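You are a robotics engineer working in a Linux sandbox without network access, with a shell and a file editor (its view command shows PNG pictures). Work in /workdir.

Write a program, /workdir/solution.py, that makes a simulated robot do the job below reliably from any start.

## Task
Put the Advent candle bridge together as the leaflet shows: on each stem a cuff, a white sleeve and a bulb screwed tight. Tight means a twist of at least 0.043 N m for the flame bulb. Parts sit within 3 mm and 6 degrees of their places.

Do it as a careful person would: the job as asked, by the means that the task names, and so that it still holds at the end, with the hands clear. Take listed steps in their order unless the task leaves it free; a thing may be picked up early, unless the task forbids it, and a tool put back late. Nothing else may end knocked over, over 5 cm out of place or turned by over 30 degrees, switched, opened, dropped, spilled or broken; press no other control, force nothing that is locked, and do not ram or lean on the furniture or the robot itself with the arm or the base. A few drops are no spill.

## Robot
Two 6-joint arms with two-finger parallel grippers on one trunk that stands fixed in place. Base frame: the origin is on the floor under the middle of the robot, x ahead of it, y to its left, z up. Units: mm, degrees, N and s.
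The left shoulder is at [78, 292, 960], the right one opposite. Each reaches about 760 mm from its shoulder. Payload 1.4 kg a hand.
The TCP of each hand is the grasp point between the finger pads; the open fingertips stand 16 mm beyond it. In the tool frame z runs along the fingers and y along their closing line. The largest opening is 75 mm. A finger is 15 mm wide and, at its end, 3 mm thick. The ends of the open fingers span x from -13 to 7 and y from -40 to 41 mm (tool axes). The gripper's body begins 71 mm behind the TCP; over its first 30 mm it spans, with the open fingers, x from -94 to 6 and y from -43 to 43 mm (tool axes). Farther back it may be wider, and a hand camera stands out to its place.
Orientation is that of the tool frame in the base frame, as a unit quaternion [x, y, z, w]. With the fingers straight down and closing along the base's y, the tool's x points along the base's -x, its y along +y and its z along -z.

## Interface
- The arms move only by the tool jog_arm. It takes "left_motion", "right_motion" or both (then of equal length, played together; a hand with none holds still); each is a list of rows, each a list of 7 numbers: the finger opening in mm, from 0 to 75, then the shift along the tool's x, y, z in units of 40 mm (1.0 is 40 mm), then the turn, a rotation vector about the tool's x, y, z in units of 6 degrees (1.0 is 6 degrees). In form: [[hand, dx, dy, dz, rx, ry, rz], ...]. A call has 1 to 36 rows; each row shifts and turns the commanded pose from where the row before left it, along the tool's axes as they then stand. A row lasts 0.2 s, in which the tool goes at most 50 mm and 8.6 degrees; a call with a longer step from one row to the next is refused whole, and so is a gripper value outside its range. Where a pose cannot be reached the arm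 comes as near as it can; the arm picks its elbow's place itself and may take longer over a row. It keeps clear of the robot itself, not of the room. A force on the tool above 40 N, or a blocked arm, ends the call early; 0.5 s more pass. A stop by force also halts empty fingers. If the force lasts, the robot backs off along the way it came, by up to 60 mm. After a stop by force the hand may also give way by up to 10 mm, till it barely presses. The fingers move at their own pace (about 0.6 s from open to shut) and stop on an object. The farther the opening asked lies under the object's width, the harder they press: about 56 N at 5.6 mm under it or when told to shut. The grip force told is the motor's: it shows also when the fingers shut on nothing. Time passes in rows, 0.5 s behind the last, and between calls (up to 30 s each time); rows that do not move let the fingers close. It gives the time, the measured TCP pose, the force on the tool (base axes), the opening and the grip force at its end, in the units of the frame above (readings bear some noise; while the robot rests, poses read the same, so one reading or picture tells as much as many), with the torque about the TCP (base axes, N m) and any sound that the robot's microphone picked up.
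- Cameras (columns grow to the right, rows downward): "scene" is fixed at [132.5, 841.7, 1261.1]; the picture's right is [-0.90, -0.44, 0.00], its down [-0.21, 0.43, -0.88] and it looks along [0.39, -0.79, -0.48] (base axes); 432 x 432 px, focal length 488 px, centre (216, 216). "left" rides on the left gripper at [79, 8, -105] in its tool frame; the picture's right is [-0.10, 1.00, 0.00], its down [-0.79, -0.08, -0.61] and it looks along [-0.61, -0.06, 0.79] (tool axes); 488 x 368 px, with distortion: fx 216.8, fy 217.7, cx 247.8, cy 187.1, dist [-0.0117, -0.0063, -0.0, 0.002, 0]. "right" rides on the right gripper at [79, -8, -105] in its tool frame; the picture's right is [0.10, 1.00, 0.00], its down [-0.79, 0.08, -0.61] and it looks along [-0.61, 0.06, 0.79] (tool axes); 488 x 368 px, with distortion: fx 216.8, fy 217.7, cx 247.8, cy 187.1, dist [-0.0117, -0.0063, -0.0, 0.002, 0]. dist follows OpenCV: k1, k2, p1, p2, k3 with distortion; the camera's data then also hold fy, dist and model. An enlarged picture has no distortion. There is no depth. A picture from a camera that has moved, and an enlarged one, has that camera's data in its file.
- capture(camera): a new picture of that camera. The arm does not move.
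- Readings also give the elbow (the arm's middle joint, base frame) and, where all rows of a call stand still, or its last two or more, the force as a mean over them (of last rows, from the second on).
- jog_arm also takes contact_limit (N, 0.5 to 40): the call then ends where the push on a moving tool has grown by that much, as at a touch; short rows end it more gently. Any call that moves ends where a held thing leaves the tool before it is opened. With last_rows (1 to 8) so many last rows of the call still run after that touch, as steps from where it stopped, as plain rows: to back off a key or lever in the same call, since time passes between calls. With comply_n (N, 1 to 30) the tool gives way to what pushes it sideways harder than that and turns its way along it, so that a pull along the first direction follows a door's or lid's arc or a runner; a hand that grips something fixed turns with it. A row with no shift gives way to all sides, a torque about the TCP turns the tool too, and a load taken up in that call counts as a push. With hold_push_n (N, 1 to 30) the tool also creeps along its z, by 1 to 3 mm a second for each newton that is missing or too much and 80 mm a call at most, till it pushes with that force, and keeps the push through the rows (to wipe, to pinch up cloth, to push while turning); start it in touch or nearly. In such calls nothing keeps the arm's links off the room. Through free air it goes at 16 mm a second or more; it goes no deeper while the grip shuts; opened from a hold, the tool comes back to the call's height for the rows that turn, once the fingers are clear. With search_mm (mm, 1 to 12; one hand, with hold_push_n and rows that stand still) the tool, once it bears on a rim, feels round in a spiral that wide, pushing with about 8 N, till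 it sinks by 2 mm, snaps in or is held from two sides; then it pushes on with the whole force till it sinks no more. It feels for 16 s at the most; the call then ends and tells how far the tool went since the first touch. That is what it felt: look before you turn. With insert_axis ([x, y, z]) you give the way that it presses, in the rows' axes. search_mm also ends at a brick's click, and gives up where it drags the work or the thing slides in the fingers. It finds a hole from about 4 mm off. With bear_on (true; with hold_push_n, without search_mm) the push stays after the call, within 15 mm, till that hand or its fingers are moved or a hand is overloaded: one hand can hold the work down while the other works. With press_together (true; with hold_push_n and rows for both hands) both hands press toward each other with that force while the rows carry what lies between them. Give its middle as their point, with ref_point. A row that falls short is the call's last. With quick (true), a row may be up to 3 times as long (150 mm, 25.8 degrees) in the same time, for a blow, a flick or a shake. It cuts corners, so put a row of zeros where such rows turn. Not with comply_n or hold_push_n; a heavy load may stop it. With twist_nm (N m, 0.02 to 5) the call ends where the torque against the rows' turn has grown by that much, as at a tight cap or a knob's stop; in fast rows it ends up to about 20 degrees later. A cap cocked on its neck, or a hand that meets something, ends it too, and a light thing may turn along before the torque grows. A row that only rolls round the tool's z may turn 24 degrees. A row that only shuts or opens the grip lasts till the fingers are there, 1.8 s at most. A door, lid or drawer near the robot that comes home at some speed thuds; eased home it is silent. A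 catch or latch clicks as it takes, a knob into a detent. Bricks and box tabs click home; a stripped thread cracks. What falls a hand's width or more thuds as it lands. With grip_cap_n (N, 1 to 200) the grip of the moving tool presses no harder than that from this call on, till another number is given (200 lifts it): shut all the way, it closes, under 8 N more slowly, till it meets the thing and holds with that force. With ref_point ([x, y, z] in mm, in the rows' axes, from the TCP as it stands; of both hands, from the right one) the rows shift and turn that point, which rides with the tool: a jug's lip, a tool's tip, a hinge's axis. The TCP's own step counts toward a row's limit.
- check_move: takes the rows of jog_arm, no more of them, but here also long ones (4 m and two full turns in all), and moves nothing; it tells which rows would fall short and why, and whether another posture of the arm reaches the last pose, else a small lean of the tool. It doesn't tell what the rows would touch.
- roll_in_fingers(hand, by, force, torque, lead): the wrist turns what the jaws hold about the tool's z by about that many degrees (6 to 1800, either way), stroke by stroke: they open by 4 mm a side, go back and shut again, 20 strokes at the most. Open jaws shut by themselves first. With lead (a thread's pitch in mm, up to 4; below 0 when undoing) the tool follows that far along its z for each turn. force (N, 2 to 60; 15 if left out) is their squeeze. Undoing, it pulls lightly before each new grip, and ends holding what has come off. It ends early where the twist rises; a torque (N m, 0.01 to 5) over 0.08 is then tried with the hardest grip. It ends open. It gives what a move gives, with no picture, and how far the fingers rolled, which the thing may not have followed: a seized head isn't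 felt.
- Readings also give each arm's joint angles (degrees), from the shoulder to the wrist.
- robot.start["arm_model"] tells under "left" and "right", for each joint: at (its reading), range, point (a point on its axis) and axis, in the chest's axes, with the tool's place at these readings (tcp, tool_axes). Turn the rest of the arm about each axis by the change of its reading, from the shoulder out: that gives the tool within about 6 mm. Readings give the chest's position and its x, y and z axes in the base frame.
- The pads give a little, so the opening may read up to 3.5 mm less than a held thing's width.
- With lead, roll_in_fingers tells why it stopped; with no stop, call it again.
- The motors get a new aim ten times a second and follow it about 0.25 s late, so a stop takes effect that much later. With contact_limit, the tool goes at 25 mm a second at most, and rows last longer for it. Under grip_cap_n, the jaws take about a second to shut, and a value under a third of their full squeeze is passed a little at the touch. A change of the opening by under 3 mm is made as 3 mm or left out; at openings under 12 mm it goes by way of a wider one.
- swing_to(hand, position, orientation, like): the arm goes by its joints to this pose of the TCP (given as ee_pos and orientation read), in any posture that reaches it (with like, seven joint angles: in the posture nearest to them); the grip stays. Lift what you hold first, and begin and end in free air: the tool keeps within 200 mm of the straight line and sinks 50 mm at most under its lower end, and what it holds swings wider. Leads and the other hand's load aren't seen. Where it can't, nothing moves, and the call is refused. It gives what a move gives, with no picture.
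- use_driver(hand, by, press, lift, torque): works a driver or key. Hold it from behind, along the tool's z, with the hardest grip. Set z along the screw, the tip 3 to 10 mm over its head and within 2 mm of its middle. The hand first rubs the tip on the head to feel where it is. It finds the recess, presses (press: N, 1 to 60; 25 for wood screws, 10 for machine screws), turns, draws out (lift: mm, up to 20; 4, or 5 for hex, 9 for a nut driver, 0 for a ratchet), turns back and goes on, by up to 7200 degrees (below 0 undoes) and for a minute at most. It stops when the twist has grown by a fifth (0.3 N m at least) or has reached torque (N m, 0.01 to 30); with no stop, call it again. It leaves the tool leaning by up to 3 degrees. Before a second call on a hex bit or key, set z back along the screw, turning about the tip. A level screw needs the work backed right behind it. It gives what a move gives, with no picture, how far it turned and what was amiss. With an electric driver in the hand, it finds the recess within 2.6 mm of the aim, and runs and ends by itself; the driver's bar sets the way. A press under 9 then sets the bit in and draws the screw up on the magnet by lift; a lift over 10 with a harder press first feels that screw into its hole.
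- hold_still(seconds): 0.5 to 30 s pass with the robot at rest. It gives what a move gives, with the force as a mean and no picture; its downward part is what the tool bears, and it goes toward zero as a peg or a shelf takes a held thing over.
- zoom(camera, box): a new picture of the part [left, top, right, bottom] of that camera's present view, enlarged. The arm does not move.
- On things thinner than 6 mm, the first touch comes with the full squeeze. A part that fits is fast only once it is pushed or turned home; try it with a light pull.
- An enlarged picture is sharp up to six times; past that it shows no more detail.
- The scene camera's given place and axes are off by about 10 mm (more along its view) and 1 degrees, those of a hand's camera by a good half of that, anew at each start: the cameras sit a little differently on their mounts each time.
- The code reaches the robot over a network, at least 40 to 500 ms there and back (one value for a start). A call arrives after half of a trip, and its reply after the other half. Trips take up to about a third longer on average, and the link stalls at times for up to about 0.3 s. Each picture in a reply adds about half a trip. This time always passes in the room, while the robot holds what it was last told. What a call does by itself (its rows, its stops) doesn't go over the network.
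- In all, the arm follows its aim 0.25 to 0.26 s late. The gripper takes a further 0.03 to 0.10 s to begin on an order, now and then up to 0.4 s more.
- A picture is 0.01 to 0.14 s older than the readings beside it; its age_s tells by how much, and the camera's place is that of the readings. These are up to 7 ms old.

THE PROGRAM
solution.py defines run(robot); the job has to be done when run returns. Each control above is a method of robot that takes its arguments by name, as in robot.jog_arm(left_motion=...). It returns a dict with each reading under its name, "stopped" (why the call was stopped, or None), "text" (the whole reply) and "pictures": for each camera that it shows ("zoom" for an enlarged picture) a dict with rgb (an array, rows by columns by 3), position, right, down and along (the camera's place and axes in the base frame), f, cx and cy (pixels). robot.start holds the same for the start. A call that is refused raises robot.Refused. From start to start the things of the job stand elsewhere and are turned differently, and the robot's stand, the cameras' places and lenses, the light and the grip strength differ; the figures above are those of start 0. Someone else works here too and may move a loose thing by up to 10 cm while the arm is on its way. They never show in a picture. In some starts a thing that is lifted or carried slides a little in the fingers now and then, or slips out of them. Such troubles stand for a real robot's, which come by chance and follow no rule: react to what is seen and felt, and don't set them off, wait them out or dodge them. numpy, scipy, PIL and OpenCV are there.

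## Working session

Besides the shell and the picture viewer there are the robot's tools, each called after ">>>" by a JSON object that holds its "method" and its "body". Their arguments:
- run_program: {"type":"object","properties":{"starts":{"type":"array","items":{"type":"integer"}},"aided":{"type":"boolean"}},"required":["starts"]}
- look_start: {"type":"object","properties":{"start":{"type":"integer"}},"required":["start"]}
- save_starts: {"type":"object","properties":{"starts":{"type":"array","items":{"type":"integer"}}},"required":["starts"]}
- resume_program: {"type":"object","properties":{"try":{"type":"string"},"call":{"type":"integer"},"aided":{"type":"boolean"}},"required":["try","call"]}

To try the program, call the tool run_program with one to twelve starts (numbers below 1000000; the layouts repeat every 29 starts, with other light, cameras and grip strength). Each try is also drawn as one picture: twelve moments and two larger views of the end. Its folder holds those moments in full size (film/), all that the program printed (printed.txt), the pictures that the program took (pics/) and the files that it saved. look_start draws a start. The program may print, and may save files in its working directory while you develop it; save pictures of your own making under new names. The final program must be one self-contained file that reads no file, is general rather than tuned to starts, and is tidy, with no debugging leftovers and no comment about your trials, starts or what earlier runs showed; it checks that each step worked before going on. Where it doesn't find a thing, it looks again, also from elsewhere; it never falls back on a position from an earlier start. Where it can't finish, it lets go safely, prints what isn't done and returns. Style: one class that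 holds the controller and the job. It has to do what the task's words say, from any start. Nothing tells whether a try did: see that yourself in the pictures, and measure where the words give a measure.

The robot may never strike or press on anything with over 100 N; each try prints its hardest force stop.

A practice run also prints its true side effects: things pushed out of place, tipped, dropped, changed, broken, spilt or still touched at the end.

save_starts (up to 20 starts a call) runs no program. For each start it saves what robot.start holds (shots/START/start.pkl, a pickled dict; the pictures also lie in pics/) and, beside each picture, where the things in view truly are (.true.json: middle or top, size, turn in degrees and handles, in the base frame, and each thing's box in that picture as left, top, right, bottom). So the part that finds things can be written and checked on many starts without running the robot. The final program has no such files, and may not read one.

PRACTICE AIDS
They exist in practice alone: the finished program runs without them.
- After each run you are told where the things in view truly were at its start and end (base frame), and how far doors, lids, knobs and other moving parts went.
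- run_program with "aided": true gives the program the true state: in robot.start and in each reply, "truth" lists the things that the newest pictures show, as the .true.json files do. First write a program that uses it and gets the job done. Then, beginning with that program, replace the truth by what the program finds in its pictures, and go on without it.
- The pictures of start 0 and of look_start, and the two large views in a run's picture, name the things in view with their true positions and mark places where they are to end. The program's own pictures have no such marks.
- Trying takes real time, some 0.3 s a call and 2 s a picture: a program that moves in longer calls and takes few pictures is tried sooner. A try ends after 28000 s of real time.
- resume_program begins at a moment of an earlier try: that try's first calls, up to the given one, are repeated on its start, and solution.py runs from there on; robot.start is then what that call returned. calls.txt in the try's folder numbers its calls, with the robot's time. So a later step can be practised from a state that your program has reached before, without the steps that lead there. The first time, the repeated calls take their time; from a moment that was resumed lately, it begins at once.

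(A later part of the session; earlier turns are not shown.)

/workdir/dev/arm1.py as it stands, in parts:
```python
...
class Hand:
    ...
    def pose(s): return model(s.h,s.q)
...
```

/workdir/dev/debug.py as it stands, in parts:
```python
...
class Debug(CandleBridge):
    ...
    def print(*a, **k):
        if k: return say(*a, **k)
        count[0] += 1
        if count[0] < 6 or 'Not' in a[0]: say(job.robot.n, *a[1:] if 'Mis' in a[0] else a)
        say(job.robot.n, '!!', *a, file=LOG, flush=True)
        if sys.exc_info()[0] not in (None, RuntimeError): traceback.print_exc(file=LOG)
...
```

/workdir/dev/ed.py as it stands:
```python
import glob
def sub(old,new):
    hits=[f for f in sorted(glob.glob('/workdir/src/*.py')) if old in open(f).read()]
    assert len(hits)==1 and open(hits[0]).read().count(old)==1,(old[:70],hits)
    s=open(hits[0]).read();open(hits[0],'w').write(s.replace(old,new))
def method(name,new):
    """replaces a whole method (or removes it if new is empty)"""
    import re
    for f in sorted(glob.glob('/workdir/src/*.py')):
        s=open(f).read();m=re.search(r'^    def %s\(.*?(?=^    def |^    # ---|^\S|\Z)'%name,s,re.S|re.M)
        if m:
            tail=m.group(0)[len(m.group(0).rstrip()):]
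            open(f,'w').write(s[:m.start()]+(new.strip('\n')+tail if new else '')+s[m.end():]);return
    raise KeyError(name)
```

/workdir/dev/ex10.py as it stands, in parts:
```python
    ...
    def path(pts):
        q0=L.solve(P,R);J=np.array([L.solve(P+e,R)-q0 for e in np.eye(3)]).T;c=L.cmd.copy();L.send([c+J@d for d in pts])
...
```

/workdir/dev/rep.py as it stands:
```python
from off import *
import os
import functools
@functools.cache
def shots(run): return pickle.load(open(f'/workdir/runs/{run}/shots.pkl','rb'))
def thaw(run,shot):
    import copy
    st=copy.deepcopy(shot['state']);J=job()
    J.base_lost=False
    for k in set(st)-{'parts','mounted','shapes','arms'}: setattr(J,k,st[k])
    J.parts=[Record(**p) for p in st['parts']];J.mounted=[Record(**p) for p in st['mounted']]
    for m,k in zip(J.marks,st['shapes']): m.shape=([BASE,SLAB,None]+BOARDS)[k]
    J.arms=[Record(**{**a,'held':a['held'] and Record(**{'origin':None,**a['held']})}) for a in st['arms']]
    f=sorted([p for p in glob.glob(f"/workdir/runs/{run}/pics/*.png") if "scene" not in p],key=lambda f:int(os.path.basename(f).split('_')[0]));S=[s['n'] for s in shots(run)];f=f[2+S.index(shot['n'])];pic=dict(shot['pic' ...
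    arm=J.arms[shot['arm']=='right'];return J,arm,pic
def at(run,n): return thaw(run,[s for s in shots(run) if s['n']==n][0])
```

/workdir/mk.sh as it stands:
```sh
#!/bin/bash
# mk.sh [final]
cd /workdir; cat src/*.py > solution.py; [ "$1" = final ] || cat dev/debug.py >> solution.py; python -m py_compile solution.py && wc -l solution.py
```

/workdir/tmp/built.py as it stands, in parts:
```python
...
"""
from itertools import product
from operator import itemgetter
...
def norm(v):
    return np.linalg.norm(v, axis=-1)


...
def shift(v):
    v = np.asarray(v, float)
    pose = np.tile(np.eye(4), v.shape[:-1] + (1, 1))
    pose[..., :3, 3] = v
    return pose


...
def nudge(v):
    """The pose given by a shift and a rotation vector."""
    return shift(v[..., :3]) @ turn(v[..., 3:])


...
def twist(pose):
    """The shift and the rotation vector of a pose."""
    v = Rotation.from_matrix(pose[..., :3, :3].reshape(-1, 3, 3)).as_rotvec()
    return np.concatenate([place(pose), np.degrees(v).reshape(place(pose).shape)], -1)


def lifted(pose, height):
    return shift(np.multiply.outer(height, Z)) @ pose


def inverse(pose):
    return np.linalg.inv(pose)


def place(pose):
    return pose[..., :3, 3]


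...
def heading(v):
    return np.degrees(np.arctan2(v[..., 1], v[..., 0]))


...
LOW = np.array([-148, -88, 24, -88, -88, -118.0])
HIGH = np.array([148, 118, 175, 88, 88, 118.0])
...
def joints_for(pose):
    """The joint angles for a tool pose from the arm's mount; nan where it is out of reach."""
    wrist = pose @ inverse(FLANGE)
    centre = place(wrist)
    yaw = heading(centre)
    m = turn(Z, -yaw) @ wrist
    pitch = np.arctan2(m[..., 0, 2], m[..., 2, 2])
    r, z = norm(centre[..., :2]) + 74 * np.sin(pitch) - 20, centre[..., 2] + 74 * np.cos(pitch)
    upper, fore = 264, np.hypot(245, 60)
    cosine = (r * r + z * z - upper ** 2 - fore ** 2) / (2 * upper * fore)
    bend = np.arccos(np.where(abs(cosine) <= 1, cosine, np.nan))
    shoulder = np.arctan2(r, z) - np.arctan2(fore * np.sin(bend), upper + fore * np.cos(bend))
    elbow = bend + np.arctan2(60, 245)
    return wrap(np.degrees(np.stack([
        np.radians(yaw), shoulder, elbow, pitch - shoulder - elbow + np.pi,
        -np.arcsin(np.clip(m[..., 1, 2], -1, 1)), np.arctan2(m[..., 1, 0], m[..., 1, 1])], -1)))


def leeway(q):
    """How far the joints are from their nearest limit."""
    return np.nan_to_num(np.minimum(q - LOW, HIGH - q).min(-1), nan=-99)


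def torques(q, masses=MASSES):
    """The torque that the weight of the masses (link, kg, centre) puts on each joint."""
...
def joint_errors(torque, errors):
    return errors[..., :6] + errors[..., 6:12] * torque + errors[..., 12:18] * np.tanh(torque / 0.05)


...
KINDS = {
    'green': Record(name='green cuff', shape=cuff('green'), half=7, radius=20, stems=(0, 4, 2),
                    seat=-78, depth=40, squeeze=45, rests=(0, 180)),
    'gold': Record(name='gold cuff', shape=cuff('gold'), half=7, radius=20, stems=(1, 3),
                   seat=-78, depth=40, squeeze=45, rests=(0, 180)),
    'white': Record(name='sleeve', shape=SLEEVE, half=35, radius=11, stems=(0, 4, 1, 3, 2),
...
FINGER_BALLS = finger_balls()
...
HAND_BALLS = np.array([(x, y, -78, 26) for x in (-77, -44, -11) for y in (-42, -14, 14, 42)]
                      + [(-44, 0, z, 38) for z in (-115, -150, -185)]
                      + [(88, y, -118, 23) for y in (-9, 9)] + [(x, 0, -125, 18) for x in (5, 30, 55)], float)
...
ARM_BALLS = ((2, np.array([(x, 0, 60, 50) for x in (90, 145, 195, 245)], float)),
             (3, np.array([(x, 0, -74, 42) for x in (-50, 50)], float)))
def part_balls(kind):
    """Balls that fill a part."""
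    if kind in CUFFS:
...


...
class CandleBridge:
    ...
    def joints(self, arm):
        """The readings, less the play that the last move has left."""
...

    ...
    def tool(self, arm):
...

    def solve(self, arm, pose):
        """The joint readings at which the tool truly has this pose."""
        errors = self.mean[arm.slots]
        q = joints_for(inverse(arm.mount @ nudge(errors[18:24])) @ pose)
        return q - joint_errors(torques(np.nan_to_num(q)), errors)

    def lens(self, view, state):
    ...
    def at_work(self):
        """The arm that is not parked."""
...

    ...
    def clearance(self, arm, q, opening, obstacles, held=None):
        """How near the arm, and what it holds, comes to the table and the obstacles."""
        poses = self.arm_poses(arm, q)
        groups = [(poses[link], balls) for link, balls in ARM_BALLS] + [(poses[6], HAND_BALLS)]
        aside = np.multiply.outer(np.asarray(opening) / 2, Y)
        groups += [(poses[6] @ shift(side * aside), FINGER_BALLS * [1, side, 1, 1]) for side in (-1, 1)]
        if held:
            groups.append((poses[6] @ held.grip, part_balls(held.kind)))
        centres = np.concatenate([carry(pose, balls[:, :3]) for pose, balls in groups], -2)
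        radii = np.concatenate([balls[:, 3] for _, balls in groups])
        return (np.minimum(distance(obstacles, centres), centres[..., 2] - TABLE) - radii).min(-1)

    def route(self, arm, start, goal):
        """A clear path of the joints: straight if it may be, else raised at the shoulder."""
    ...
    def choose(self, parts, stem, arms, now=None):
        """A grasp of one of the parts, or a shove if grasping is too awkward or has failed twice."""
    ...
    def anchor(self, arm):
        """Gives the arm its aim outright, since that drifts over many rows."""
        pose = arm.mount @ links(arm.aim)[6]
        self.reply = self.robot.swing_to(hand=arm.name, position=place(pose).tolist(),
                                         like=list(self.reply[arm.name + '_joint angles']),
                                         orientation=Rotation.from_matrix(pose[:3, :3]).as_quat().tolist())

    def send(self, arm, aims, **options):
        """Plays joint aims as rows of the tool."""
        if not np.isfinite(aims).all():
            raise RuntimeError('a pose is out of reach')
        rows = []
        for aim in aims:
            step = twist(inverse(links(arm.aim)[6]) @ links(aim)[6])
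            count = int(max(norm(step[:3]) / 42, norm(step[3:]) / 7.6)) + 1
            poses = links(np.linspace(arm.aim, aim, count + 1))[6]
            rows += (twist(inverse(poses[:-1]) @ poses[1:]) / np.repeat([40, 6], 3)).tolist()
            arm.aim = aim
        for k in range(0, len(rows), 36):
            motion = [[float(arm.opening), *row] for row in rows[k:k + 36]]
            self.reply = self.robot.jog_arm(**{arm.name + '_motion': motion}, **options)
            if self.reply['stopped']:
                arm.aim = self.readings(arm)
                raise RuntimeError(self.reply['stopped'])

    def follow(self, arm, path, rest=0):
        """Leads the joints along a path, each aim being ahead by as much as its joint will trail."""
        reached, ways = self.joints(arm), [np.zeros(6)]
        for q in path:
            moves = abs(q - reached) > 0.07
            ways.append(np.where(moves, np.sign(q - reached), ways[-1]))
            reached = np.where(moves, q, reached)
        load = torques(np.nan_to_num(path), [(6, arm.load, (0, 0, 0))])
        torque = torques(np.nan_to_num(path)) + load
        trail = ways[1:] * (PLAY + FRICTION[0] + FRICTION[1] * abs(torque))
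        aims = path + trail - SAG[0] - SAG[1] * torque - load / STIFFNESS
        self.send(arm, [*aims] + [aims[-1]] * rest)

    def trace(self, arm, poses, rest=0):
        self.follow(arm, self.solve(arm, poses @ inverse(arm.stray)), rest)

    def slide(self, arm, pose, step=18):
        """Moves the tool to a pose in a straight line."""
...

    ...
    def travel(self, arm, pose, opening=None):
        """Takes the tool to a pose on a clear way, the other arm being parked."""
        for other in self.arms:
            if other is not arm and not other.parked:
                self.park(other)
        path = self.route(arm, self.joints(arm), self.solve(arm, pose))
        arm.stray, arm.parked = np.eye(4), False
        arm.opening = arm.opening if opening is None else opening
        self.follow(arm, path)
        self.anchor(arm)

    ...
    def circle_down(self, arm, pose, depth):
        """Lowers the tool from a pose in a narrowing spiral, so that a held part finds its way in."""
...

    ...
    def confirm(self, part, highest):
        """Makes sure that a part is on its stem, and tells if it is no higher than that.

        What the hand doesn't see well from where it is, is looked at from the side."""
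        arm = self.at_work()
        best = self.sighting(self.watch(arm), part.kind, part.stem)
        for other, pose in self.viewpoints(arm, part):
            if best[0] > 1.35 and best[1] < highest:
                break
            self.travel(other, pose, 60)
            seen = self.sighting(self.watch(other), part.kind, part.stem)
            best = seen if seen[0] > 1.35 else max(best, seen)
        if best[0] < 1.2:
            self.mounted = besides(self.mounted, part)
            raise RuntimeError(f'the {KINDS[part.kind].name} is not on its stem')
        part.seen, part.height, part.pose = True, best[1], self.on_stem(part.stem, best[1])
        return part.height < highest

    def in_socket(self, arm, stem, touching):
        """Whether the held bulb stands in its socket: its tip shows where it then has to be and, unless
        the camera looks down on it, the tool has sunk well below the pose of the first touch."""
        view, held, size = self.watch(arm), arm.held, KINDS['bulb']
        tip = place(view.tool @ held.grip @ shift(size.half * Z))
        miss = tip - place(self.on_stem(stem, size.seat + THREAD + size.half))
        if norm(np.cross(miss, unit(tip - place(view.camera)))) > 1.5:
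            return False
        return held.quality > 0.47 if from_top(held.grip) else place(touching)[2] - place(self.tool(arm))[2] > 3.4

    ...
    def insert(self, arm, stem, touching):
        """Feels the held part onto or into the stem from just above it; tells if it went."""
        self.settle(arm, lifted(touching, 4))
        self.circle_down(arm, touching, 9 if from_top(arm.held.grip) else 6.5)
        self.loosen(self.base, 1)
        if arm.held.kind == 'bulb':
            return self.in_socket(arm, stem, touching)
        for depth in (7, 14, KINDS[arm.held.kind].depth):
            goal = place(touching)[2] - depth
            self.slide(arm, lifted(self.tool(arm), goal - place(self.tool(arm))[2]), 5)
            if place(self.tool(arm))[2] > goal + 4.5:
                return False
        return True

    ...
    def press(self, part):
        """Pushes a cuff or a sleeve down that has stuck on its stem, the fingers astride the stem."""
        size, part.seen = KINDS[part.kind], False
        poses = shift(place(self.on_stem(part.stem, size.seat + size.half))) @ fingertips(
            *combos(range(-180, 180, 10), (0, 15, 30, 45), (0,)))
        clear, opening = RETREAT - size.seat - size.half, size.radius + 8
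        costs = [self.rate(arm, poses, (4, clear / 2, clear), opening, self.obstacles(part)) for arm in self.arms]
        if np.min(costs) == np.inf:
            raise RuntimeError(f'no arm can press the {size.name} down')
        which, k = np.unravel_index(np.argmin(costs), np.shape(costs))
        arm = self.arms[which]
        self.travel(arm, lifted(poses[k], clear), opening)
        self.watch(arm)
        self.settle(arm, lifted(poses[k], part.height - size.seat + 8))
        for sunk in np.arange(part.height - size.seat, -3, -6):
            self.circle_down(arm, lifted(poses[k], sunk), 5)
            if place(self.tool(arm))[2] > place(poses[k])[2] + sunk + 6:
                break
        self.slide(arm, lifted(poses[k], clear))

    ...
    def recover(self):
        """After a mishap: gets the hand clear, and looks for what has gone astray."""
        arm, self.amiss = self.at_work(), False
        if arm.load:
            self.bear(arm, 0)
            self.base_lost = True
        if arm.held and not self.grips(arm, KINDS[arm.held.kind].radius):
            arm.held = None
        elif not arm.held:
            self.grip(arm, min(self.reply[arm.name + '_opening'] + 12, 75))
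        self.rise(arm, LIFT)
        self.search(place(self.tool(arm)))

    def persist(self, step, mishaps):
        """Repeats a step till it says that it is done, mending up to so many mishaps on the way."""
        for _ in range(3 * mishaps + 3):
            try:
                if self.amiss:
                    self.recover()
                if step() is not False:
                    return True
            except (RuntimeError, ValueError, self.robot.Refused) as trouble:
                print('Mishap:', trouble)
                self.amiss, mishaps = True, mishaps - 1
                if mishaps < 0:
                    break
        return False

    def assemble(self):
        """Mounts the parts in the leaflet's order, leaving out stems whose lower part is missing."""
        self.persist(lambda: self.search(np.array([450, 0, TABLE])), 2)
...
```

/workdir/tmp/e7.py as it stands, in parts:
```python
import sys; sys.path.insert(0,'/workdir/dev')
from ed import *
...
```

```bash
cd /workdir && export OMP_NUM_THREADS=1 && cp -r src tmp/src_v5 && cat > tmp/e8.py <<'E'
import sys; sys.path.insert(0,'/workdir/dev')
from ed import *
sub('''"""The joint angles for a tool pose from the arm's mount; nan where it is out of reach."""''',
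    '''"""The joint angles for a tool pose from the arm's mount; the arm stretches towards one out of reach."""''')
sub("np.arccos(np.where(abs(cosine) <= 1, cosine, np.nan))","np.arccos(np.clip(cosine, -1, 0.995))")
sub("return np.nan_to_num(np.minimum(q - LOW, HIGH - q).min(-1), nan=-99)","return np.minimum(q - LOW, HIGH - q).min(-1)")
sub('''        q = joints_for(inverse(arm.mount @ nudge(errors[18:24])) @ pose)
        return q - joint_errors(torques(np.nan_to_num(q)), errors)
''','''        q = joints_for(inverse(arm.mount @ nudge(errors[18:24])) @ pose @ inverse(arm.stray))
        return q - joint_errors(torques(q), errors)
''')
sub('''        if not np.isfinite(aims).all():
            raise RuntimeError('a pose is out of reach')
''','')
sub('''        load = torques(np.nan_to_num(path), [(6, arm.load, (0, 0, 0))])
        torque = torques(np.nan_to_num(path)) + load
''','''        load = torques(path, [(6, arm.load, (0, 0, 0))])
        torque = torques(path) + load
''')
sub("self.follow(arm, self.solve(arm, poses @ inverse(arm.stray)), rest)","self.follow(arm, self.solve(arm, poses), rest)")
sub('''        path = self.route(arm, self.joints(arm), self.solve(arm, pose))
        arm.stray, arm.parked = np.eye(4), False
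        arm.opening = arm.opening if opening is None else opening
        self.follow(arm, path)
''','''        arm.stray, arm.parked = np.eye(4), False
        arm.opening = arm.opening if opening is None else opening
        self.follow(arm, self.route(arm, self.joints(arm), self.solve(arm, pose)))
''')
sub('''        groups = [(poses[link], balls) for link, balls in ARM_BALLS] + [(poses[6], HAND_BALLS)]
        aside = np.multiply.outer(np.asarray(opening) / 2, Y)
        groups += [(poses[6] @ shift(side * aside), FINGER_BALLS * [1, side, 1, 1]) for side in (-1, 1)]
        if held:
            groups.append((poses[6] @ held.grip, part_balls(held.kind)))
''','''        tool, aside = poses[6] @ arm.stray, np.multiply.outer(np.asarray(opening) / 2, Y)
        groups = [(poses[link], balls) for link, balls in ARM_BALLS] + [(tool, HAND_BALLS)]
        groups += [(tool @ shift(side * aside), FINGER_BALLS * [1, side, 1, 1]) for side in (-1, 1)]
        if held:
            groups.append((tool @ held.grip, part_balls(held.kind)))
''')
sub('''        self.reply = self.robot.swing_to(hand=arm.name, position=place(pose).tolist(),
                                         like=list(self.reply[arm.name + '_joint angles']),
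                                         orientation=Rotation.from_matrix(pose[:3, :3]).as_quat().tolist())
''','''        with suppress(self.robot.Refused):
            self.reply = self.robot.swing_to(hand=arm.name, position=place(pose).tolist(),
                                             like=list(self.reply[arm.name + '_joint angles']),
                                             orientation=Rotation.from_matrix(pose[:3, :3]).as_quat().tolist())
''')
sub("from itertools import product","from contextlib import suppress\nfrom itertools import product")
sub('''        for depth in (7, 14, KINDS[arm.held.kind].depth):
            goal = place(touching)[2] - depth
            self.slide(arm, lifted(self.tool(arm), goal - place(self.tool(arm))[2]), 5)
            if place(self.tool(arm))[2] > goal + 4.5:
                return False
''','''        for depth, least in ((7, 2.5), (14, 9.5), (KINDS[arm.held.kind].depth, 20)):
            self.slide(arm, lifted(self.tool(arm), self.sunk(arm, touching) - depth), 5)
            if self.sunk(arm, touching) < least:
                return False
''')
sub("place(touching)[2] - place(self.tool(arm))[2] > 3.4","self.sunk(arm, touching) > 3.4")
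sub('''    def solve(self, arm, pose):''','''    def sunk(self, arm, pose):
        """How far the tool is below a pose."""
        return place(pose)[2] - place(self.tool(arm))[2]

    def solve(self, arm, pose):''')
sub('''        for sunk in np.arange(part.height - size.seat, -3, -6):
            self.circle_down(arm, lifted(poses[k], sunk), 5)
            if place(self.tool(arm))[2] > place(poses[k])[2] + sunk + 6:
                break
''','''        for height in np.arange(part.height - size.seat, -3, -6):
            self.circle_down(arm, lifted(poses[k], height), 5)
            if self.sunk(arm, lifted(poses[k], height)) < -6:
                break
''')
method('persist','''
    def persist(self, step, mishaps):
        """Repeats a step till it says that it is done, mending up to so many mishaps on the way."""
        for _ in range(3 * mishaps + 6):
            mending, self.amiss = self.amiss, False
            try:
                if mending:
                    self.recover()
                elif step() is not False:
                    return True
            except (RuntimeError, ValueError, self.robot.Refused) as trouble:
                print('Mishap:', trouble)
                self.amiss, mishaps = not mending, mishaps - 1
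                if mishaps < 0:
                    break
        return False
''')
sub("        arm, self.amiss = self.at_work(), False\n","        arm = self.at_work()\n")
E
python tmp/e8.py; grep -n "nan" src/*.py; grep -n '.\{121,\}' src/*.py; cd dev; cat > t8.py <<'E'
from rep import *
J,arm,pic=at('028_start93',587)
part=min(J.parts,key=lambda p:norm(place(p.pose)-[610,-201,748]))
print(twist(arm.stray),J.joints(arm))
for a in (0,1):
    g=J.choose([part],1,[arm],J.tool(arm));print(g.cost,g.cost<99 and (heading(g.pose[:3, 1]) - 90, np.degrees(np.arcsin(-g.pose[2, 0])),g.push,J.solve(arm,lifted(g.pose,np.array([0,45,65.])))))
    arm.stray=np.eye(4)
E
python t8.py
```

```text
[-3.61 -8.19 -0.79  0.01 -0.89  0.47] [ -2.29  78.03  27.72  68.16  35.5  -94.68]
13.823568551662508 (83.26191887608644, 50.0, None, array([[ 0.9 , 73.2 , 45.41, 49.96, 49.35, 79.75],
       [ 0.92, 69.18, 43.07, 56.32, 49.35, 79.73],
       [ 0.92, 68.03, 40.76, 59.76, 49.35, 79.72]]))
3.2349389514718148 (-96.73808112391357, -35.00000000000001, None, array([[ -2.25,  82.6 ,  32.19,  59.09,  35.55, -94.84],
       [ -2.23,  77.81,  31.64,  64.42,  35.55, -94.86],
       [ -2.22,  76.65,  29.43,  67.78,  35.55, -94.87]]))
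```

```bash
cd /workdir && ./mk.sh && python -c "import ast;ast.parse(open('solution.py').read())" && cat src/*.py > tmp/clean.py && python dev/lint.py tmp/clean.py | grep -v "unused local"; df -h . | tail -1
```

```text
1988 solution.py
unused globals {'side', 'finger', '_', 'STEM_LENGTH'}
unknown attrs set() unused set()
long []
/dev/vda        252G  5.2G   76G   7% /
```

>>> {"method": "run_program", "body": {"starts": [93,117,120,124,127,128,131,132,133,134,135,136], "aided": true}}

```text
start 93: the program ran to its end; ended at 1865 s after 905 calls; force stops 0; side effects: none; picture: runs/029_start93/film.png
truly, at the start (base frame, mm): stepped candle base middle [482.0, 47.0, 817.0], turned -84.0 degrees; candle cuff middle [463.0, 478.0, 751.0], turned 82.0 degrees; candle sleeve middle [572.0, 364.0, 775.0], turned 11.0 degrees; candle cuff middle [325.0, 360.0, 755.0], turned -90.0 degrees; candle sleeve middle [454.0, 328.0, 783.0], turned 89.0 degrees; candle cuff middle [380.0, 242.0, 752.0], turned 89.0 degrees; candle sleeve middle [619.0, 406.0, 751.0], turned 87.0 degrees; candle cuff middle [441.0, -279.0, 755.0], turned -88.0 degrees; candle sleeve middle [442.0, -408.0, 751.0], turned 178.0 degrees; candle cuff middle [359.0, -377.0, 751.0], turned 80.0 degrees; candle sleeve middle [526.0, -272.0, 783.0], turned 22.0 degrees; flame bulb middle [453.0, 417.0, 755.0], turned 100.0 degrees; flame bulb middle [435.0, 220.0, 748.0], turned -91.0 degrees; flame bulb middle [354.0, 442.0, 755.0], turned -82.0 degrees; flame bulb middle [327.0, -256.0, 755.0], turned -1.0 degrees; flame bulb middle [617.0, -195.0, 747.0], turned -5.0 degrees
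truly, at the end (base frame, mm): stepped candle base middle [489.0, 49.0, 817.0], turned -85.0 degrees; candle cuff middle [489.0, 49.0, 817.0], turned -141.0 degrees; candle sleeve middle [495.0, -12.0, 839.0], turned -62.0 degrees; candle cuff middle [483.0, 111.0, 797.0], turned 71.0 degrees; candle sleeve middle [477.0, 173.0, 819.0], turned 81.0 degrees; candle cuff middle [477.0, 173.0, 777.0], turned 132.0 degrees; candle sleeve middle [489.0, 49.0, 859.0], turned 50.0 degrees; candle cuff middle [495.0, -12.0, 797.0], turned 82.0 degrees; candle sleeve middle [483.0, 111.0, 839.0], turned -84.0 degrees; candle cuff middle [501.0, -74.0, 777.0], turned -148.0 degrees; candle sleeve middle [500.0, -74.0, 819.0], turned 51.0 degrees; flame bulb middle [494.0, -12.0, 892.0], turned -103.0 degrees; flame bulb middle [489.0, 49.0, 912.0], turned -65.0 degrees; flame bulb middle [500.0, -74.0, 872.0], turned -137.0 degrees; flame bulb middle [477.0, 173.0, 872.0], turned -100.0 degrees; flame bulb middle [483.0, 111.0, 892.0], turned 49.0 degrees
67 the fingers missed the green cuff
ALL SEATED
calls 905 mishaps 1 wall 2630 cpu 159

start 117: the program ran to its end; ended at 2233 s after 952 calls; force stops 0; side effects: none; picture: runs/029_start117/film.png
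truly, at the start (base frame, mm): stepped candle base middle [554.0, 59.0, 817.0], turned -89.0 degrees; candle cuff middle [668.0, 354.0, 752.0], turned -125.0 degrees; candle sleeve middle [428.0, 444.0, 783.0], turned 164.0 degrees; candle cuff middle [457.0, 386.0, 755.0], turned -123.0 degrees; candle sleeve middle [469.0, 456.0, 783.0], turned 77.0 degrees; candle cuff middle [367.0, 275.0, 752.0], turned 61.0 degrees; candle sleeve middle [620.0, 261.0, 783.0], turned 38.0 degrees; candle cuff middle [598.0, -168.0, 752.0], turned 172.0 degrees; candle sleeve middle [448.0, -162.0, 783.0], turned 64.0 degrees; candle cuff middle [398.0, -362.0, 753.0], turned 99.0 degrees; candle sleeve middle [419.0, -266.0, 783.0], turned 99.0 degrees; flame bulb middle [359.0, 385.0, 747.0], turned -35.0 degrees; flame bulb middle [550.0, 475.0, 747.0], turned -80.0 degrees; flame bulb middle [568.0, 368.0, 755.0], turned -79.0 degrees; flame bulb middle [609.0, -382.0, 755.0], turned -73.0 degrees; flame bulb middle [391.0, -181.0, 747.0], turned -8.0 degrees
truly, at the end (base frame, mm): stepped candle base middle [444.0, 76.0, 817.0], turned -111.0 degrees; candle cuff middle [444.0, 77.0, 817.0], turned -130.0 degrees; candle sleeve middle [488.0, 192.0, 819.0], turned 127.0 degrees; candle cuff middle [466.0, 134.0, 797.0], turned -74.0 degrees; candle sleeve middle [466.0, 134.0, 839.0], turned 31.0 degrees; candle cuff middle [489.0, 191.0, 777.0], turned 147.0 degrees; candle sleeve middle [444.0, 76.0, 859.0], turned 8.0 degrees; candle cuff middle [421.0, 19.0, 797.0], turned 99.0 degrees; candle sleeve middle [399.0, -40.0, 819.0], turned 98.0 degrees; candle cuff middle [399.0, -40.0, 777.0], turned -25.0 degrees; candle sleeve middle [422.0, 18.0, 839.0],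 turned 112.0 degrees; flame bulb middle [489.0, 192.0, 872.0], turned 143.0 degrees; flame bulb middle [444.0, 76.0, 912.0], turned -139.0 degrees; flame bulb middle [421.0, 18.0, 892.0], turned -122.0 degrees; flame bulb middle [466.0, 134.0, 892.0], turned -97.0 degrees; flame bulb middle [399.0, -39.0, 872.0], turned -28.0 degrees
ALL SEATED
calls 952 mishaps 0 wall 2892 cpu 169

start 120: the program ran to its end; ended at 2140 s after 867 calls; force stops 0; side effects: none; picture: runs/029_start120/film.png
truly, at the start (base frame, mm): stepped candle base middle [476.0, 66.0, 817.0], turned 131.0 degrees; candle cuff middle [416.0, 441.0, 755.0], turned 13.0 degrees; candle sleeve middle [583.0, 272.0, 783.0], turned -42.0 degrees; candle cuff middle [351.0, 435.0, 755.0], turned 96.0 degrees; candle sleeve middle [341.0, 296.0, 783.0], turned 131.0 degrees; candle cuff middle [405.0, 291.0, 755.0], turned -59.0 degrees; candle sleeve middle [639.0, 350.0, 766.0], turned 24.0 degrees; candle cuff middle [621.0, -316.0, 753.0], turned 73.0 degrees; candle sleeve middle [620.0, -171.0, 783.0], turned 55.0 degrees; candle cuff middle [427.0, -143.0, 755.0], turned -177.0 degrees; candle sleeve middle [433.0, -272.0, 783.0], turned -147.0 degrees; flame bulb middle [361.0, 343.0, 755.0], turned -115.0 degrees; flame bulb middle [633.0, 457.0, 747.0], turned -124.0 degrees; flame bulb middle [474.0, 488.0, 750.0], turned 133.0 degrees; flame bulb middle [414.0, -358.0, 747.0], turned -73.0 degrees; flame bulb middle [452.0, -329.0, 755.0], turned -160.0 degrees
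truly, at the end (base frame, mm): stepped candle base middle [426.0, 85.0, 817.0], turned 60.0 degrees; candle cuff middle [426.0, 85.0, 817.0], turned 143.0 degrees; candle sleeve middle [456.0, 139.0, 839.0], turned -41.0 degrees; candle cuff middle [456.0, 138.0, 797.0], turned 29.0 degrees; candle sleeve middle [487.0, 193.0, 819.0], turned -153.0 degrees; candle cuff middle [487.0, 192.0, 777.0], turned 14.0 degrees; candle sleeve middle [425.0, 85.0, 859.0], turned 39.0 degrees; candle cuff middle [395.0, 31.0, 797.0], turned 139.0 degrees; candle sleeve middle [394.0, 31.0, 839.0], turned 68.0 degrees; candle cuff middle [364.0, -22.0, 777.0], turned 89.0 degrees; candle sleeve middle [363.0, -22.0, 819.0], turned -42.0 degrees; flame bulb middle [363.0, -22.0, 872.0], turned 167.0 degrees; flame bulb middle [426.0, 85.0, 912.0], turned 112.0 degrees; flame bulb middle [394.0, 31.0, 892.0], turned -138.0 degrees; flame bulb middle [457.0, 139.0, 892.0], turned -105.0 degrees; flame bulb middle [488.0, 192.0, 872.0], turned -132.0 degrees
173 the fingers missed the gold cuff
ALL SEATED
calls 867 mishaps 1 wall 2860 cpu 153

start 124: the program ran to its end; ended at 1930 s after 898 calls; force stops 0; side effects: none; picture: runs/029_start124/film.png
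truly, at the start (base frame, mm): stepped candle base middle [470.0, -262.0, 817.0], turned -151.0 degrees; candle cuff middle [410.0, 159.0, 755.0], turned -50.0 degrees; candle sleeve middle [508.0, 213.0, 783.0], turned 85.0 degrees; candle cuff middle [588.0, 10.0, 752.0], turned 105.0 degrees; candle sleeve middle [654.0, 70.0, 751.0], turned -87.0 degrees; candle cuff middle [344.0, 76.0, 755.0], turned -83.0 degrees; candle sleeve middle [451.0, 256.0, 751.0], turned 1.0 degrees; candle cuff middle [396.0, -473.0, 755.0], turned 59.0 degrees; candle sleeve middle [566.0, -593.0, 783.0], turned -111.0 degrees; candle cuff middle [339.0, -600.0, 755.0], turned 50.0 degrees; candle sleeve middle [544.0, -430.0, 783.0], turned -105.0 degrees; flame bulb middle [529.0, -8.0, 748.0], turned -119.0 degrees; flame bulb middle [635.0, 106.0, 748.0], turned -51.0 degrees; flame bulb middle [558.0, 218.0, 755.0], turned 155.0 degrees; flame bulb middle [478.0, -612.0, 755.0], turned -90.0 degrees; flame bulb middle [304.0, -454.0, 748.0], turned -149.0 degrees
truly, at the end (base frame, mm): stepped candle base middle [414.0, -181.0, 817.0], turned -79.0 degrees; candle cuff middle [414.0, -181.0, 817.0], turned 54.0 degrees; candle sleeve middle [390.0, -59.0, 819.0], turned 44.0 degrees; candle cuff middle [403.0, -120.0, 797.0], turned 114.0 degrees; candle sleeve middle [415.0, -181.0, 859.0], turned -28.0 degrees; candle cuff middle [391.0, -60.0, 777.0], turned -98.0 degrees; candle sleeve middle [427.0, -242.0, 839.0], turned -170.0 degrees; candle cuff middle [426.0, -242.0, 797.0], turned 16.0 degrees; candle sleeve middle [403.0, -120.0, 839.0], turned -109.0 degrees; candle cuff middle [438.0, -303.0, 777.0], turned 5.0 degrees; candle sleeve middle [438.0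, -303.0, 819.0], turned -79.0 degrees; flame bulb middle [391.0, -59.0, 872.0], turned 158.0 degrees; flame bulb middle [414.0, -181.0, 912.0], turned -168.0 degrees; flame bulb middle [438.0, -303.0, 872.0], turned -154.0 degrees; flame bulb middle [426.0, -242.0, 892.0], turned -84.0 degrees; flame bulb middle [403.0, -120.0, 892.0], turned -131.0 degrees
ALL SEATED
calls 898 mishaps 0 wall 2677 cpu 161

start 127: the program ran to its end; ended at 1771 s after 829 calls; force stops 0; side effects: none; picture: runs/029_start127/film.png
truly, at the start (base frame, mm): stepped candle base middle [447.0, 125.0, 817.0], turned -38.0 degrees; candle cuff middle [289.0, 529.0, 747.0], turned 19.0 degrees; candle sleeve middle [413.0, 428.0, 783.0], turned 18.0 degrees; candle cuff middle [267.0, 361.0, 751.0], turned -152.0 degrees; candle sleeve middle [482.0, 390.0, 783.0], turned 27.0 degrees; candle cuff middle [330.0, 319.0, 755.0], turned -86.0 degrees; candle sleeve middle [553.0, 400.0, 783.0], turned -67.0 degrees; candle cuff middle [536.0, -266.0, 755.0], turned -91.0 degrees; candle sleeve middle [468.0, -322.0, 783.0], turned -66.0 degrees; candle cuff middle [278.0, -310.0, 755.0], turned 104.0 degrees; candle sleeve middle [572.0, -140.0, 751.0], turned 108.0 degrees; flame bulb middle [381.0, 364.0, 755.0], turned 10.0 degrees; flame bulb middle [566.0, 505.0, 747.0], turned -159.0 degrees; flame bulb middle [351.0, 438.0, 755.0], turned 36.0 degrees; flame bulb middle [367.0, -101.0, 747.0], turned -106.0 degrees; flame bulb middle [541.0, -119.0, 748.0], turned -29.0 degrees
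truly, at the end (base frame, mm): stepped candle base middle [407.0, 84.0, 817.0], turned -71.0 degrees; candle cuff middle [407.0, 84.0, 817.0], turned 142.0 degrees; candle sleeve middle [366.0, 201.0, 819.0], turned -15.0 degrees; candle cuff middle [387.0, 143.0, 797.0], turned 56.0 degrees; candle sleeve middle [387.0, 143.0, 839.0], turned -11.0 degrees; candle cuff middle [367.0, 201.0, 777.0], turned -45.0 degrees; candle sleeve middle [427.0, 25.0, 839.0], turned -78.0 degrees; candle cuff middle [428.0, 26.0, 797.0], turned 95.0 degrees; candle sleeve middle [448.0, -33.0, 819.0], turned -45.0 degrees; candle cuff middle [448.0, -32.0, 777.0], turned 71.0 degrees; candle sleeve middle [407.0, 84.0, 859.0], turned -120.0 degrees; flame bulb middle [387.0, 143.0, 892.0], turned -107.0 degrees; flame bulb middle [428.0, 26.0, 892.0], turned -119.0 degrees; flame bulb middle [448.0, -33.0, 872.0], turned -155.0 degrees; flame bulb middle [367.0, 201.0, 872.0], turned 57.0 degrees; flame bulb middle [407.0, 84.0, 912.0], turned -59.0 degrees
ALL SEATED
calls 829 mishaps 0 wall 2520 cpu 142

start 128: the program ran to its end; ended at 2088 s after 948 calls; force stops 0; side effects: none; picture: runs/029_start128/film.png
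truly, at the start (base frame, mm): stepped candle base middle [485.0, 36.0, 817.0], turned 8.0 degrees; candle cuff middle [452.0, 306.0, 755.0], turned 167.0 degrees; candle sleeve middle [387.0, 502.0, 783.0], turned -94.0 degrees; candle cuff middle [611.0, 439.0, 753.0], turned 23.0 degrees; candle sleeve middle [420.0, 428.0, 783.0], turned -18.0 degrees; candle cuff middle [340.0, 295.0, 755.0], turned -33.0 degrees; candle sleeve middle [505.0, 551.0, 751.0], turned -180.0 degrees; candle cuff middle [437.0, -153.0, 755.0], turned -64.0 degrees; candle sleeve middle [531.0, -146.0, 783.0], turned -151.0 degrees; candle cuff middle [317.0, -171.0, 747.0], turned 78.0 degrees; candle sleeve middle [511.0, -99.0, 783.0], turned -116.0 degrees; flame bulb middle [514.0, 374.0, 755.0], turned 88.0 degrees; flame bulb middle [625.0, 501.0, 748.0], turned 57.0 degrees; flame bulb middle [621.0, 361.0, 751.0], turned -88.0 degrees; flame bulb middle [406.0, -279.0, 755.0], turned 127.0 degrees; flame bulb middle [564.0, -264.0, 755.0], turned 1.0 degrees
truly, at the end (base frame, mm): stepped candle base middle [422.0, 78.0, 817.0], turned 60.0 degrees; candle cuff middle [484.0, 185.0, 777.0], turned 177.0 degrees; candle sleeve middle [360.0, -30.0, 819.0], turned 174.0 degrees; candle cuff middle [392.0, 25.0, 797.0], turned 9.0 degrees; candle sleeve middle [484.0, 186.0, 819.0], turned -23.0 degrees; candle cuff middle [361.0, -29.0, 777.0], turned 179.0 degrees; candle sleeve middle [453.0, 132.0, 839.0], turned 111.0 degrees; candle cuff middle [453.0, 132.0, 797.0], turned 163.0 degrees; candle sleeve middle [423.0, 78.0, 859.0], turned -96.0 degrees; candle cuff middle [422.0, 79.0, 817.0], turned -162.0 degrees; candle sleeve middle [391.0, 24.0, 839.0],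 turned -110.0 degrees; flame bulb middle [484.0, 185.0, 872.0], turned 151.0 degrees; flame bulb middle [453.0, 132.0, 892.0], turned 171.0 degrees; flame bulb middle [422.0, 78.0, 912.0], turned 109.0 degrees; flame bulb middle [392.0, 24.0, 892.0], turned -2.0 degrees; flame bulb middle [361.0, -30.0, 872.0], turned -40.0 degrees
141 the fingers missed the green cuff
150 no green cuff is in sight and within reach
ALL SEATED
calls 948 mishaps 2 wall 2752 cpu 169

start 131: the program ran to its end; ended at 1972 s after 841 calls; force stops 0; side effects: none; picture: runs/029_start131/film.png
truly, at the start (base frame, mm): stepped candle base middle [523.0, -166.0, 817.0], turned 19.0 degrees; candle cuff middle [419.0, 101.0, 753.0], turned 57.0 degrees; candle sleeve middle [338.0, 240.0, 751.0], turned -101.0 degrees; candle cuff middle [664.0, 303.0, 753.0], turned -108.0 degrees; candle sleeve middle [584.0, 162.0, 783.0], turned -9.0 degrees; candle cuff middle [465.0, 165.0, 755.0], turned -77.0 degrees; candle sleeve middle [617.0, 101.0, 783.0], turned -7.0 degrees; candle cuff middle [399.0, -345.0, 753.0], turned -35.0 degrees; candle sleeve middle [370.0, -481.0, 775.0], turned 95.0 degrees; candle cuff middle [499.0, -521.0, 755.0], turned 61.0 degrees; candle sleeve middle [558.0, -490.0, 783.0], turned -173.0 degrees; flame bulb middle [469.0, 307.0, 755.0], turned 130.0 degrees; flame bulb middle [428.0, 278.0, 755.0], turned -146.0 degrees; flame bulb middle [427.0, 220.0, 755.0], turned 180.0 degrees; flame bulb middle [482.0, -435.0, 755.0], turned -158.0 degrees; flame bulb middle [441.0, -374.0, 755.0], turned 164.0 degrees
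truly, at the end (base frame, mm): stepped candle base middle [388.0, -108.0, 817.0], turned 88.0 degrees; candle cuff middle [385.0, -232.0, 777.0], turned 134.0 degrees; candle sleeve middle [387.0, -170.0, 839.0], turned -93.0 degrees; candle cuff middle [390.0, -47.0, 797.0], turned 139.0 degrees; candle sleeve middle [390.0, -46.0, 839.0], turned -51.0 degrees; candle cuff middle [392.0, 15.0, 777.0], turned -87.0 degrees; candle sleeve middle [388.0, -108.0, 859.0], turned -33.0 degrees; candle cuff middle [387.0, -171.0, 797.0], turned -127.0 degrees; candle sleeve middle [385.0, -232.0, 819.0], turned 117.0 degrees; candle cuff middle [388.0, -109.0, 817.0], turned 150.0 degrees; candle sleeve middle [392.0, 16.0, 819.0], turned -109.0 degrees; flame bulb middle [388.0, -108.0, 912.0], turned -103.0 degrees; flame bulb middle [387.0, -170.0, 892.0], turned -135.0 degrees; flame bulb middle [385.0, -232.0, 872.0], turned -146.0 degrees; flame bulb middle [390.0, -46.0, 892.0], turned -146.0 degrees; flame bulb middle [392.0, 16.0, 872.0], turned -122.0 degrees
ALL SEATED
calls 841 mishaps 0 wall 2652 cpu 156

start 132: the program ran to its end; ended at 1828 s after 832 calls; force stops 0; side effects: none; picture: runs/029_start132/film.png
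truly, at the start (base frame, mm): stepped candle base middle [434.0, 42.0, 817.0], turned 175.0 degrees; candle cuff middle [317.0, 418.0, 755.0], turned -94.0 degrees; candle sleeve middle [436.0, 258.0, 783.0], turned -158.0 degrees; candle cuff middle [328.0, 363.0, 755.0], turned 171.0 degrees; candle sleeve middle [529.0, 379.0, 783.0], turned 12.0 degrees; candle cuff middle [470.0, 312.0, 755.0], turned 29.0 degrees; candle sleeve middle [573.0, 244.0, 775.0], turned -140.0 degrees; candle cuff middle [436.0, -347.0, 752.0], turned 163.0 degrees; candle sleeve middle [533.0, -222.0, 783.0], turned 77.0 degrees; candle cuff middle [340.0, -313.0, 755.0], turned 39.0 degrees; candle sleeve middle [476.0, -152.0, 783.0], turned -165.0 degrees; flame bulb middle [516.0, 426.0, 755.0], turned 169.0 degrees; flame bulb middle [289.0, 479.0, 748.0], turned 33.0 degrees; flame bulb middle [451.0, 382.0, 755.0], turned 116.0 degrees; flame bulb middle [381.0, -144.0, 755.0], turned 36.0 degrees; flame bulb middle [436.0, -234.0, 755.0], turned 101.0 degrees
truly, at the end (base frame, mm): stepped candle base middle [402.0, 69.0, 817.0], turned -136.0 degrees; candle cuff middle [402.0, 70.0, 817.0], turned -102.0 degrees; candle sleeve middle [491.0, 156.0, 819.0], turned 176.0 degrees; candle cuff middle [447.0, 113.0, 797.0], turned -31.0 degrees; candle sleeve middle [402.0, 69.0, 859.0], turned -49.0 degrees; candle cuff middle [491.0, 155.0, 777.0], turned -3.0 degrees; candle sleeve middle [447.0, 113.0, 839.0], turned -148.0 degrees; candle cuff middle [357.0, 26.0, 797.0], turned -97.0 degrees; candle sleeve middle [358.0, 26.0, 839.0], turned 116.0 degrees; candle cuff middle [314.0, -18.0, 777.0], turned 34.0 degrees; candle sleeve middle [313.0, -17.0, 819.0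], turned -147.0 degrees; flame bulb middle [358.0, 26.0, 892.0], turned -131.0 degrees; flame bulb middle [313.0, -18.0, 872.0], turned 103.0 degrees; flame bulb middle [447.0, 112.0, 892.0], turned 142.0 degrees; flame bulb middle [491.0, 156.0, 872.0], turned -38.0 degrees; flame bulb middle [402.0, 69.0, 912.0], turned -27.0 degrees
ALL SEATED
calls 832 mishaps 0 wall 2550 cpu 136

start 133: the program ran to its end; ended at 1728 s after 801 calls; force stops 0; side effects: none; picture: runs/029_start133/film.png
truly, at the start (base frame, mm): stepped candle base middle [486.0, -16.0, 817.0], turned -68.0 degrees; candle cuff middle [597.0, 314.0, 755.0], turned -81.0 degrees; candle sleeve middle [522.0, 409.0, 783.0], turned 131.0 degrees; candle cuff middle [371.0, 371.0, 755.0], turned 61.0 degrees; candle sleeve middle [604.0, 366.0, 783.0], turned 68.0 degrees; candle cuff middle [317.0, 279.0, 751.0], turned 93.0 degrees; candle sleeve middle [567.0, 412.0, 783.0], turned 13.0 degrees; candle cuff middle [574.0, -344.0, 755.0], turned 13.0 degrees; candle sleeve middle [499.0, -282.0, 783.0], turned -143.0 degrees; candle cuff middle [469.0, -429.0, 755.0], turned -100.0 degrees; candle sleeve middle [403.0, -316.0, 783.0], turned -103.0 degrees; flame bulb middle [370.0, 260.0, 755.0], turned 65.0 degrees; flame bulb middle [414.0, 186.0, 747.0], turned 51.0 degrees; flame bulb middle [510.0, 257.0, 755.0], turned -68.0 degrees; flame bulb middle [583.0, -395.0, 755.0], turned 162.0 degrees; flame bulb middle [312.0, -425.0, 747.0], turned -142.0 degrees
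truly, at the end (base frame, mm): stepped candle base middle [390.0, -36.0, 817.0], turned -70.0 degrees; candle cuff middle [390.0, -36.0, 817.0], turned -152.0 degrees; candle sleeve middle [348.0, 81.0, 819.0], turned 95.0 degrees; candle cuff middle [369.0, 22.0, 797.0], turned 86.0 degrees; candle sleeve middle [390.0, -36.0, 859.0], turned 26.0 degrees; candle cuff middle [348.0, 81.0, 777.0], turned 158.0 degrees; candle sleeve middle [410.0, -94.0, 839.0], turned -61.0 degrees; candle cuff middle [410.0, -94.0, 797.0], turned 68.0 degrees; candle sleeve middle [369.0, 23.0, 839.0], turned -75.0 degrees; candle cuff middle [431.0, -153.0, 777.0], turned -144.0 degrees; candle sleeve middle [431.0, -152.0, 819.0], turned -65.0 degrees; flame bulb middle [390.0, -36.0, 912.0], turned -103.0 degrees; flame bulb middle [369.0, 23.0, 892.0], turned -99.0 degrees; flame bulb middle [432.0, -152.0, 872.0], turned -133.0 degrees; flame bulb middle [348.0, 81.0, 872.0], turned -69.0 degrees; flame bulb middle [411.0, -94.0, 892.0], turned -135.0 degrees
ALL SEATED
calls 801 mishaps 0 wall 2455 cpu 130

start 134: the program ran to its end; ended at 1968 s after 864 calls; force stops 0; side effects: none; picture: runs/029_start134/film.png
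truly, at the start (base frame, mm): stepped candle base middle [527.0, 71.0, 817.0], turned 39.0 degrees; candle cuff middle [426.0, 389.0, 755.0], turned 55.0 degrees; candle sleeve middle [367.0, 409.0, 775.0], turned 180.0 degrees; candle cuff middle [570.0, 365.0, 755.0], turned 124.0 degrees; candle sleeve middle [585.0, 448.0, 783.0], turned 49.0 degrees; candle cuff middle [533.0, 476.0, 752.0], turned 1.0 degrees; candle sleeve middle [670.0, 476.0, 775.0], turned 126.0 degrees; candle cuff middle [486.0, -173.0, 755.0], turned 12.0 degrees; candle sleeve middle [672.0, -323.0, 775.0], turned 40.0 degrees; candle cuff middle [373.0, -372.0, 753.0], turned 49.0 degrees; candle sleeve middle [560.0, -312.0, 783.0], turned 95.0 degrees; flame bulb middle [498.0, 236.0, 748.0], turned -96.0 degrees; flame bulb middle [723.0, 318.0, 748.0], turned -34.0 degrees; flame bulb middle [686.0, 288.0, 749.0], turned -79.0 degrees; flame bulb middle [545.0, -398.0, 750.0], turned -163.0 degrees; flame bulb middle [499.0, -353.0, 755.0], turned -163.0 degrees
truly, at the end (base frame, mm): stepped candle base middle [418.0, 12.0, 817.0], turned 78.0 degrees; candle cuff middle [444.0, 133.0, 777.0], turned 76.0 degrees; candle sleeve middle [443.0, 133.0, 819.0], turned -174.0 degrees; candle cuff middle [430.0, 73.0, 797.0], turned 157.0 degrees; candle sleeve middle [405.0, -49.0, 839.0], turned 27.0 degrees; candle cuff middle [418.0, 12.0, 817.0], turned -123.0 degrees; candle sleeve middle [418.0, 12.0, 859.0], turned 58.0 degrees; candle cuff middle [405.0, -48.0, 797.0], turned 99.0 degrees; candle sleeve middle [431.0, 73.0, 839.0], turned 129.0 degrees; candle cuff middle [392.0, -109.0, 777.0], turned -32.0 degrees; candle sleeve middle [392.0, -109.0, 819.0],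 turned 99.0 degrees; flame bulb middle [405.0, -49.0, 892.0], turned 171.0 degrees; flame bulb middle [418.0, 12.0, 912.0], turned -169.0 degrees; flame bulb middle [443.0, 133.0, 872.0], turned 74.0 degrees; flame bulb middle [430.0, 73.0, 892.0], turned -84.0 degrees; flame bulb middle [392.0, -109.0, 872.0], turned -57.0 degrees
ALL SEATED
calls 864 mishaps 0 wall 2682 cpu 117

start 135: the program ran to its end; ended at 1959 s after 924 calls; force stops 1, the hardest at 40 N; side effects: none; picture: runs/029_start135/film.png
truly, at the start (base frame, mm): stepped candle base middle [528.0, 82.0, 817.0], turned -67.0 degrees; candle cuff middle [405.0, 454.0, 755.0], turned 101.0 degrees; candle sleeve middle [501.0, 420.0, 783.0], turned -118.0 degrees; candle cuff middle [340.0, 299.0, 752.0], turned 152.0 degrees; candle sleeve middle [572.0, 257.0, 751.0], turned 2.0 degrees; candle cuff middle [614.0, 427.0, 752.0], turned -105.0 degrees; candle sleeve middle [536.0, 255.0, 751.0], turned -179.0 degrees; candle cuff middle [326.0, -298.0, 755.0], turned 67.0 degrees; candle sleeve middle [626.0, -246.0, 751.0], turned 85.0 degrees; candle cuff middle [435.0, -316.0, 755.0], turned 177.0 degrees; candle sleeve middle [542.0, -297.0, 783.0], turned -56.0 degrees; flame bulb middle [342.0, 484.0, 755.0], turned -168.0 degrees; flame bulb middle [528.0, 501.0, 755.0], turned -19.0 degrees; flame bulb middle [475.0, 286.0, 747.0], turned -53.0 degrees; flame bulb middle [322.0, -105.0, 755.0], turned 51.0 degrees; flame bulb middle [477.0, -142.0, 755.0], turned -178.0 degrees
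truly, at the end (base frame, mm): stepped candle base middle [364.0, 81.0, 817.0], turned -82.0 degrees; candle cuff middle [364.0, 82.0, 817.0], turned 29.0 degrees; candle sleeve middle [347.0, 204.0, 819.0], turned -135.0 degrees; candle cuff middle [356.0, 143.0, 797.0], turned 161.0 degrees; candle sleeve middle [363.0, 81.0, 859.0], turned -142.0 degrees; candle cuff middle [346.0, 204.0, 777.0], turned -170.0 degrees; candle sleeve middle [372.0, 20.0, 839.0], turned 97.0 degrees; candle cuff middle [372.0, 20.0, 797.0], turned 39.0 degrees; candle sleeve middle [355.0, 143.0, 839.0], turned -91.0 degrees; candle cuff middle [380.0, -41.0, 777.0], turned 74.0 degrees; candle sleeve middle [380.0, -42.0, 819.0], turned -21.0 degrees; flame bulb middle [381.0, -41.0, 872.0], turned -147.0 degrees; flame bulb middle [364.0, 81.0, 912.0], turned -77.0 degrees; flame bulb middle [372.0, 20.0, 892.0], turned -179.0 degrees; flame bulb middle [347.0, 204.0, 872.0], turned -108.0 degrees; flame bulb middle [355.0, 143.0, 892.0], turned -122.0 degrees
530 stopped in row 10 (left hand): the force on the tool passed its limit at 40 N (the readings are from after the stop); the commanded pose is now the measured one
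ALL SEATED
calls 924 mishaps 1 wall 2888 cpu 189

start 136: the program ran to its end; ended at 2109 s after 908 calls; force stops 0; side effects: none; picture: runs/029_start136/film.png
truly, at the start (base frame, mm): stepped candle base middle [486.0, 34.0, 817.0], turned -170.0 degrees; candle cuff middle [623.0, 410.0, 751.0], turned -56.0 degrees; candle sleeve middle [389.0, 388.0, 783.0], turned 38.0 degrees; candle cuff middle [524.0, 395.0, 755.0], turned -72.0 degrees; candle sleeve middle [507.0, 192.0, 775.0], turned 34.0 degrees; candle cuff middle [333.0, 231.0, 755.0], turned 112.0 degrees; candle sleeve middle [580.0, 311.0, 783.0], turned 132.0 degrees; candle cuff middle [394.0, -216.0, 755.0], turned 125.0 degrees; candle sleeve middle [517.0, -235.0, 783.0], turned 144.0 degrees; candle cuff middle [337.0, -278.0, 752.0], turned -120.0 degrees; candle sleeve middle [556.0, -447.0, 751.0], turned 11.0 degrees; flame bulb middle [589.0, 182.0, 748.0], turned -125.0 degrees; flame bulb middle [340.0, 386.0, 755.0], turned 11.0 degrees; flame bulb middle [362.0, 439.0, 748.0], turned 112.0 degrees; flame bulb middle [407.0, -405.0, 755.0], turned 107.0 degrees; flame bulb middle [586.0, -365.0, 755.0], turned 179.0 degrees
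truly, at the end (base frame, mm): stepped candle base middle [425.0, 15.0, 817.0], turned 109.0 degrees; candle cuff middle [386.0, 132.0, 777.0], turned -33.0 degrees; candle sleeve middle [386.0, 132.0, 819.0], turned -75.0 degrees; candle cuff middle [445.0, -44.0, 797.0], turned -30.0 degrees; candle sleeve middle [406.0, 74.0, 839.0], turned 7.0 degrees; candle cuff middle [426.0, 15.0, 817.0], turned 107.0 degrees; candle sleeve middle [446.0, -44.0, 839.0], turned 136.0 degrees; candle cuff middle [406.0, 74.0, 797.0], turned -180.0 degrees; candle sleeve middle [465.0, -103.0, 819.0], turned 159.0 degrees; candle cuff middle [465.0, -102.0, 777.0], turned 148.0 degrees; candle sleeve middle [426.0, 15.0, 859.0], turned -137.0 degrees; flame bulb middle [425.0, 15.0, 912.0], turned -114.0 degrees; flame bulb middle [386.0, 132.0, 872.0], turned -123.0 degrees; flame bulb middle [465.0, -103.0, 872.0], turned 166.0 degrees; flame bulb middle [445.0, -44.0, 892.0], turned -137.0 degrees; flame bulb middle [406.0, 73.0, 892.0], turned -117.0 degrees
377 stopped in row 4 (right hand): the held thing left the tool; the commanded pose is now the measured one
ALL SEATED
calls 908 mishaps 1 wall 2814 cpu 160
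```

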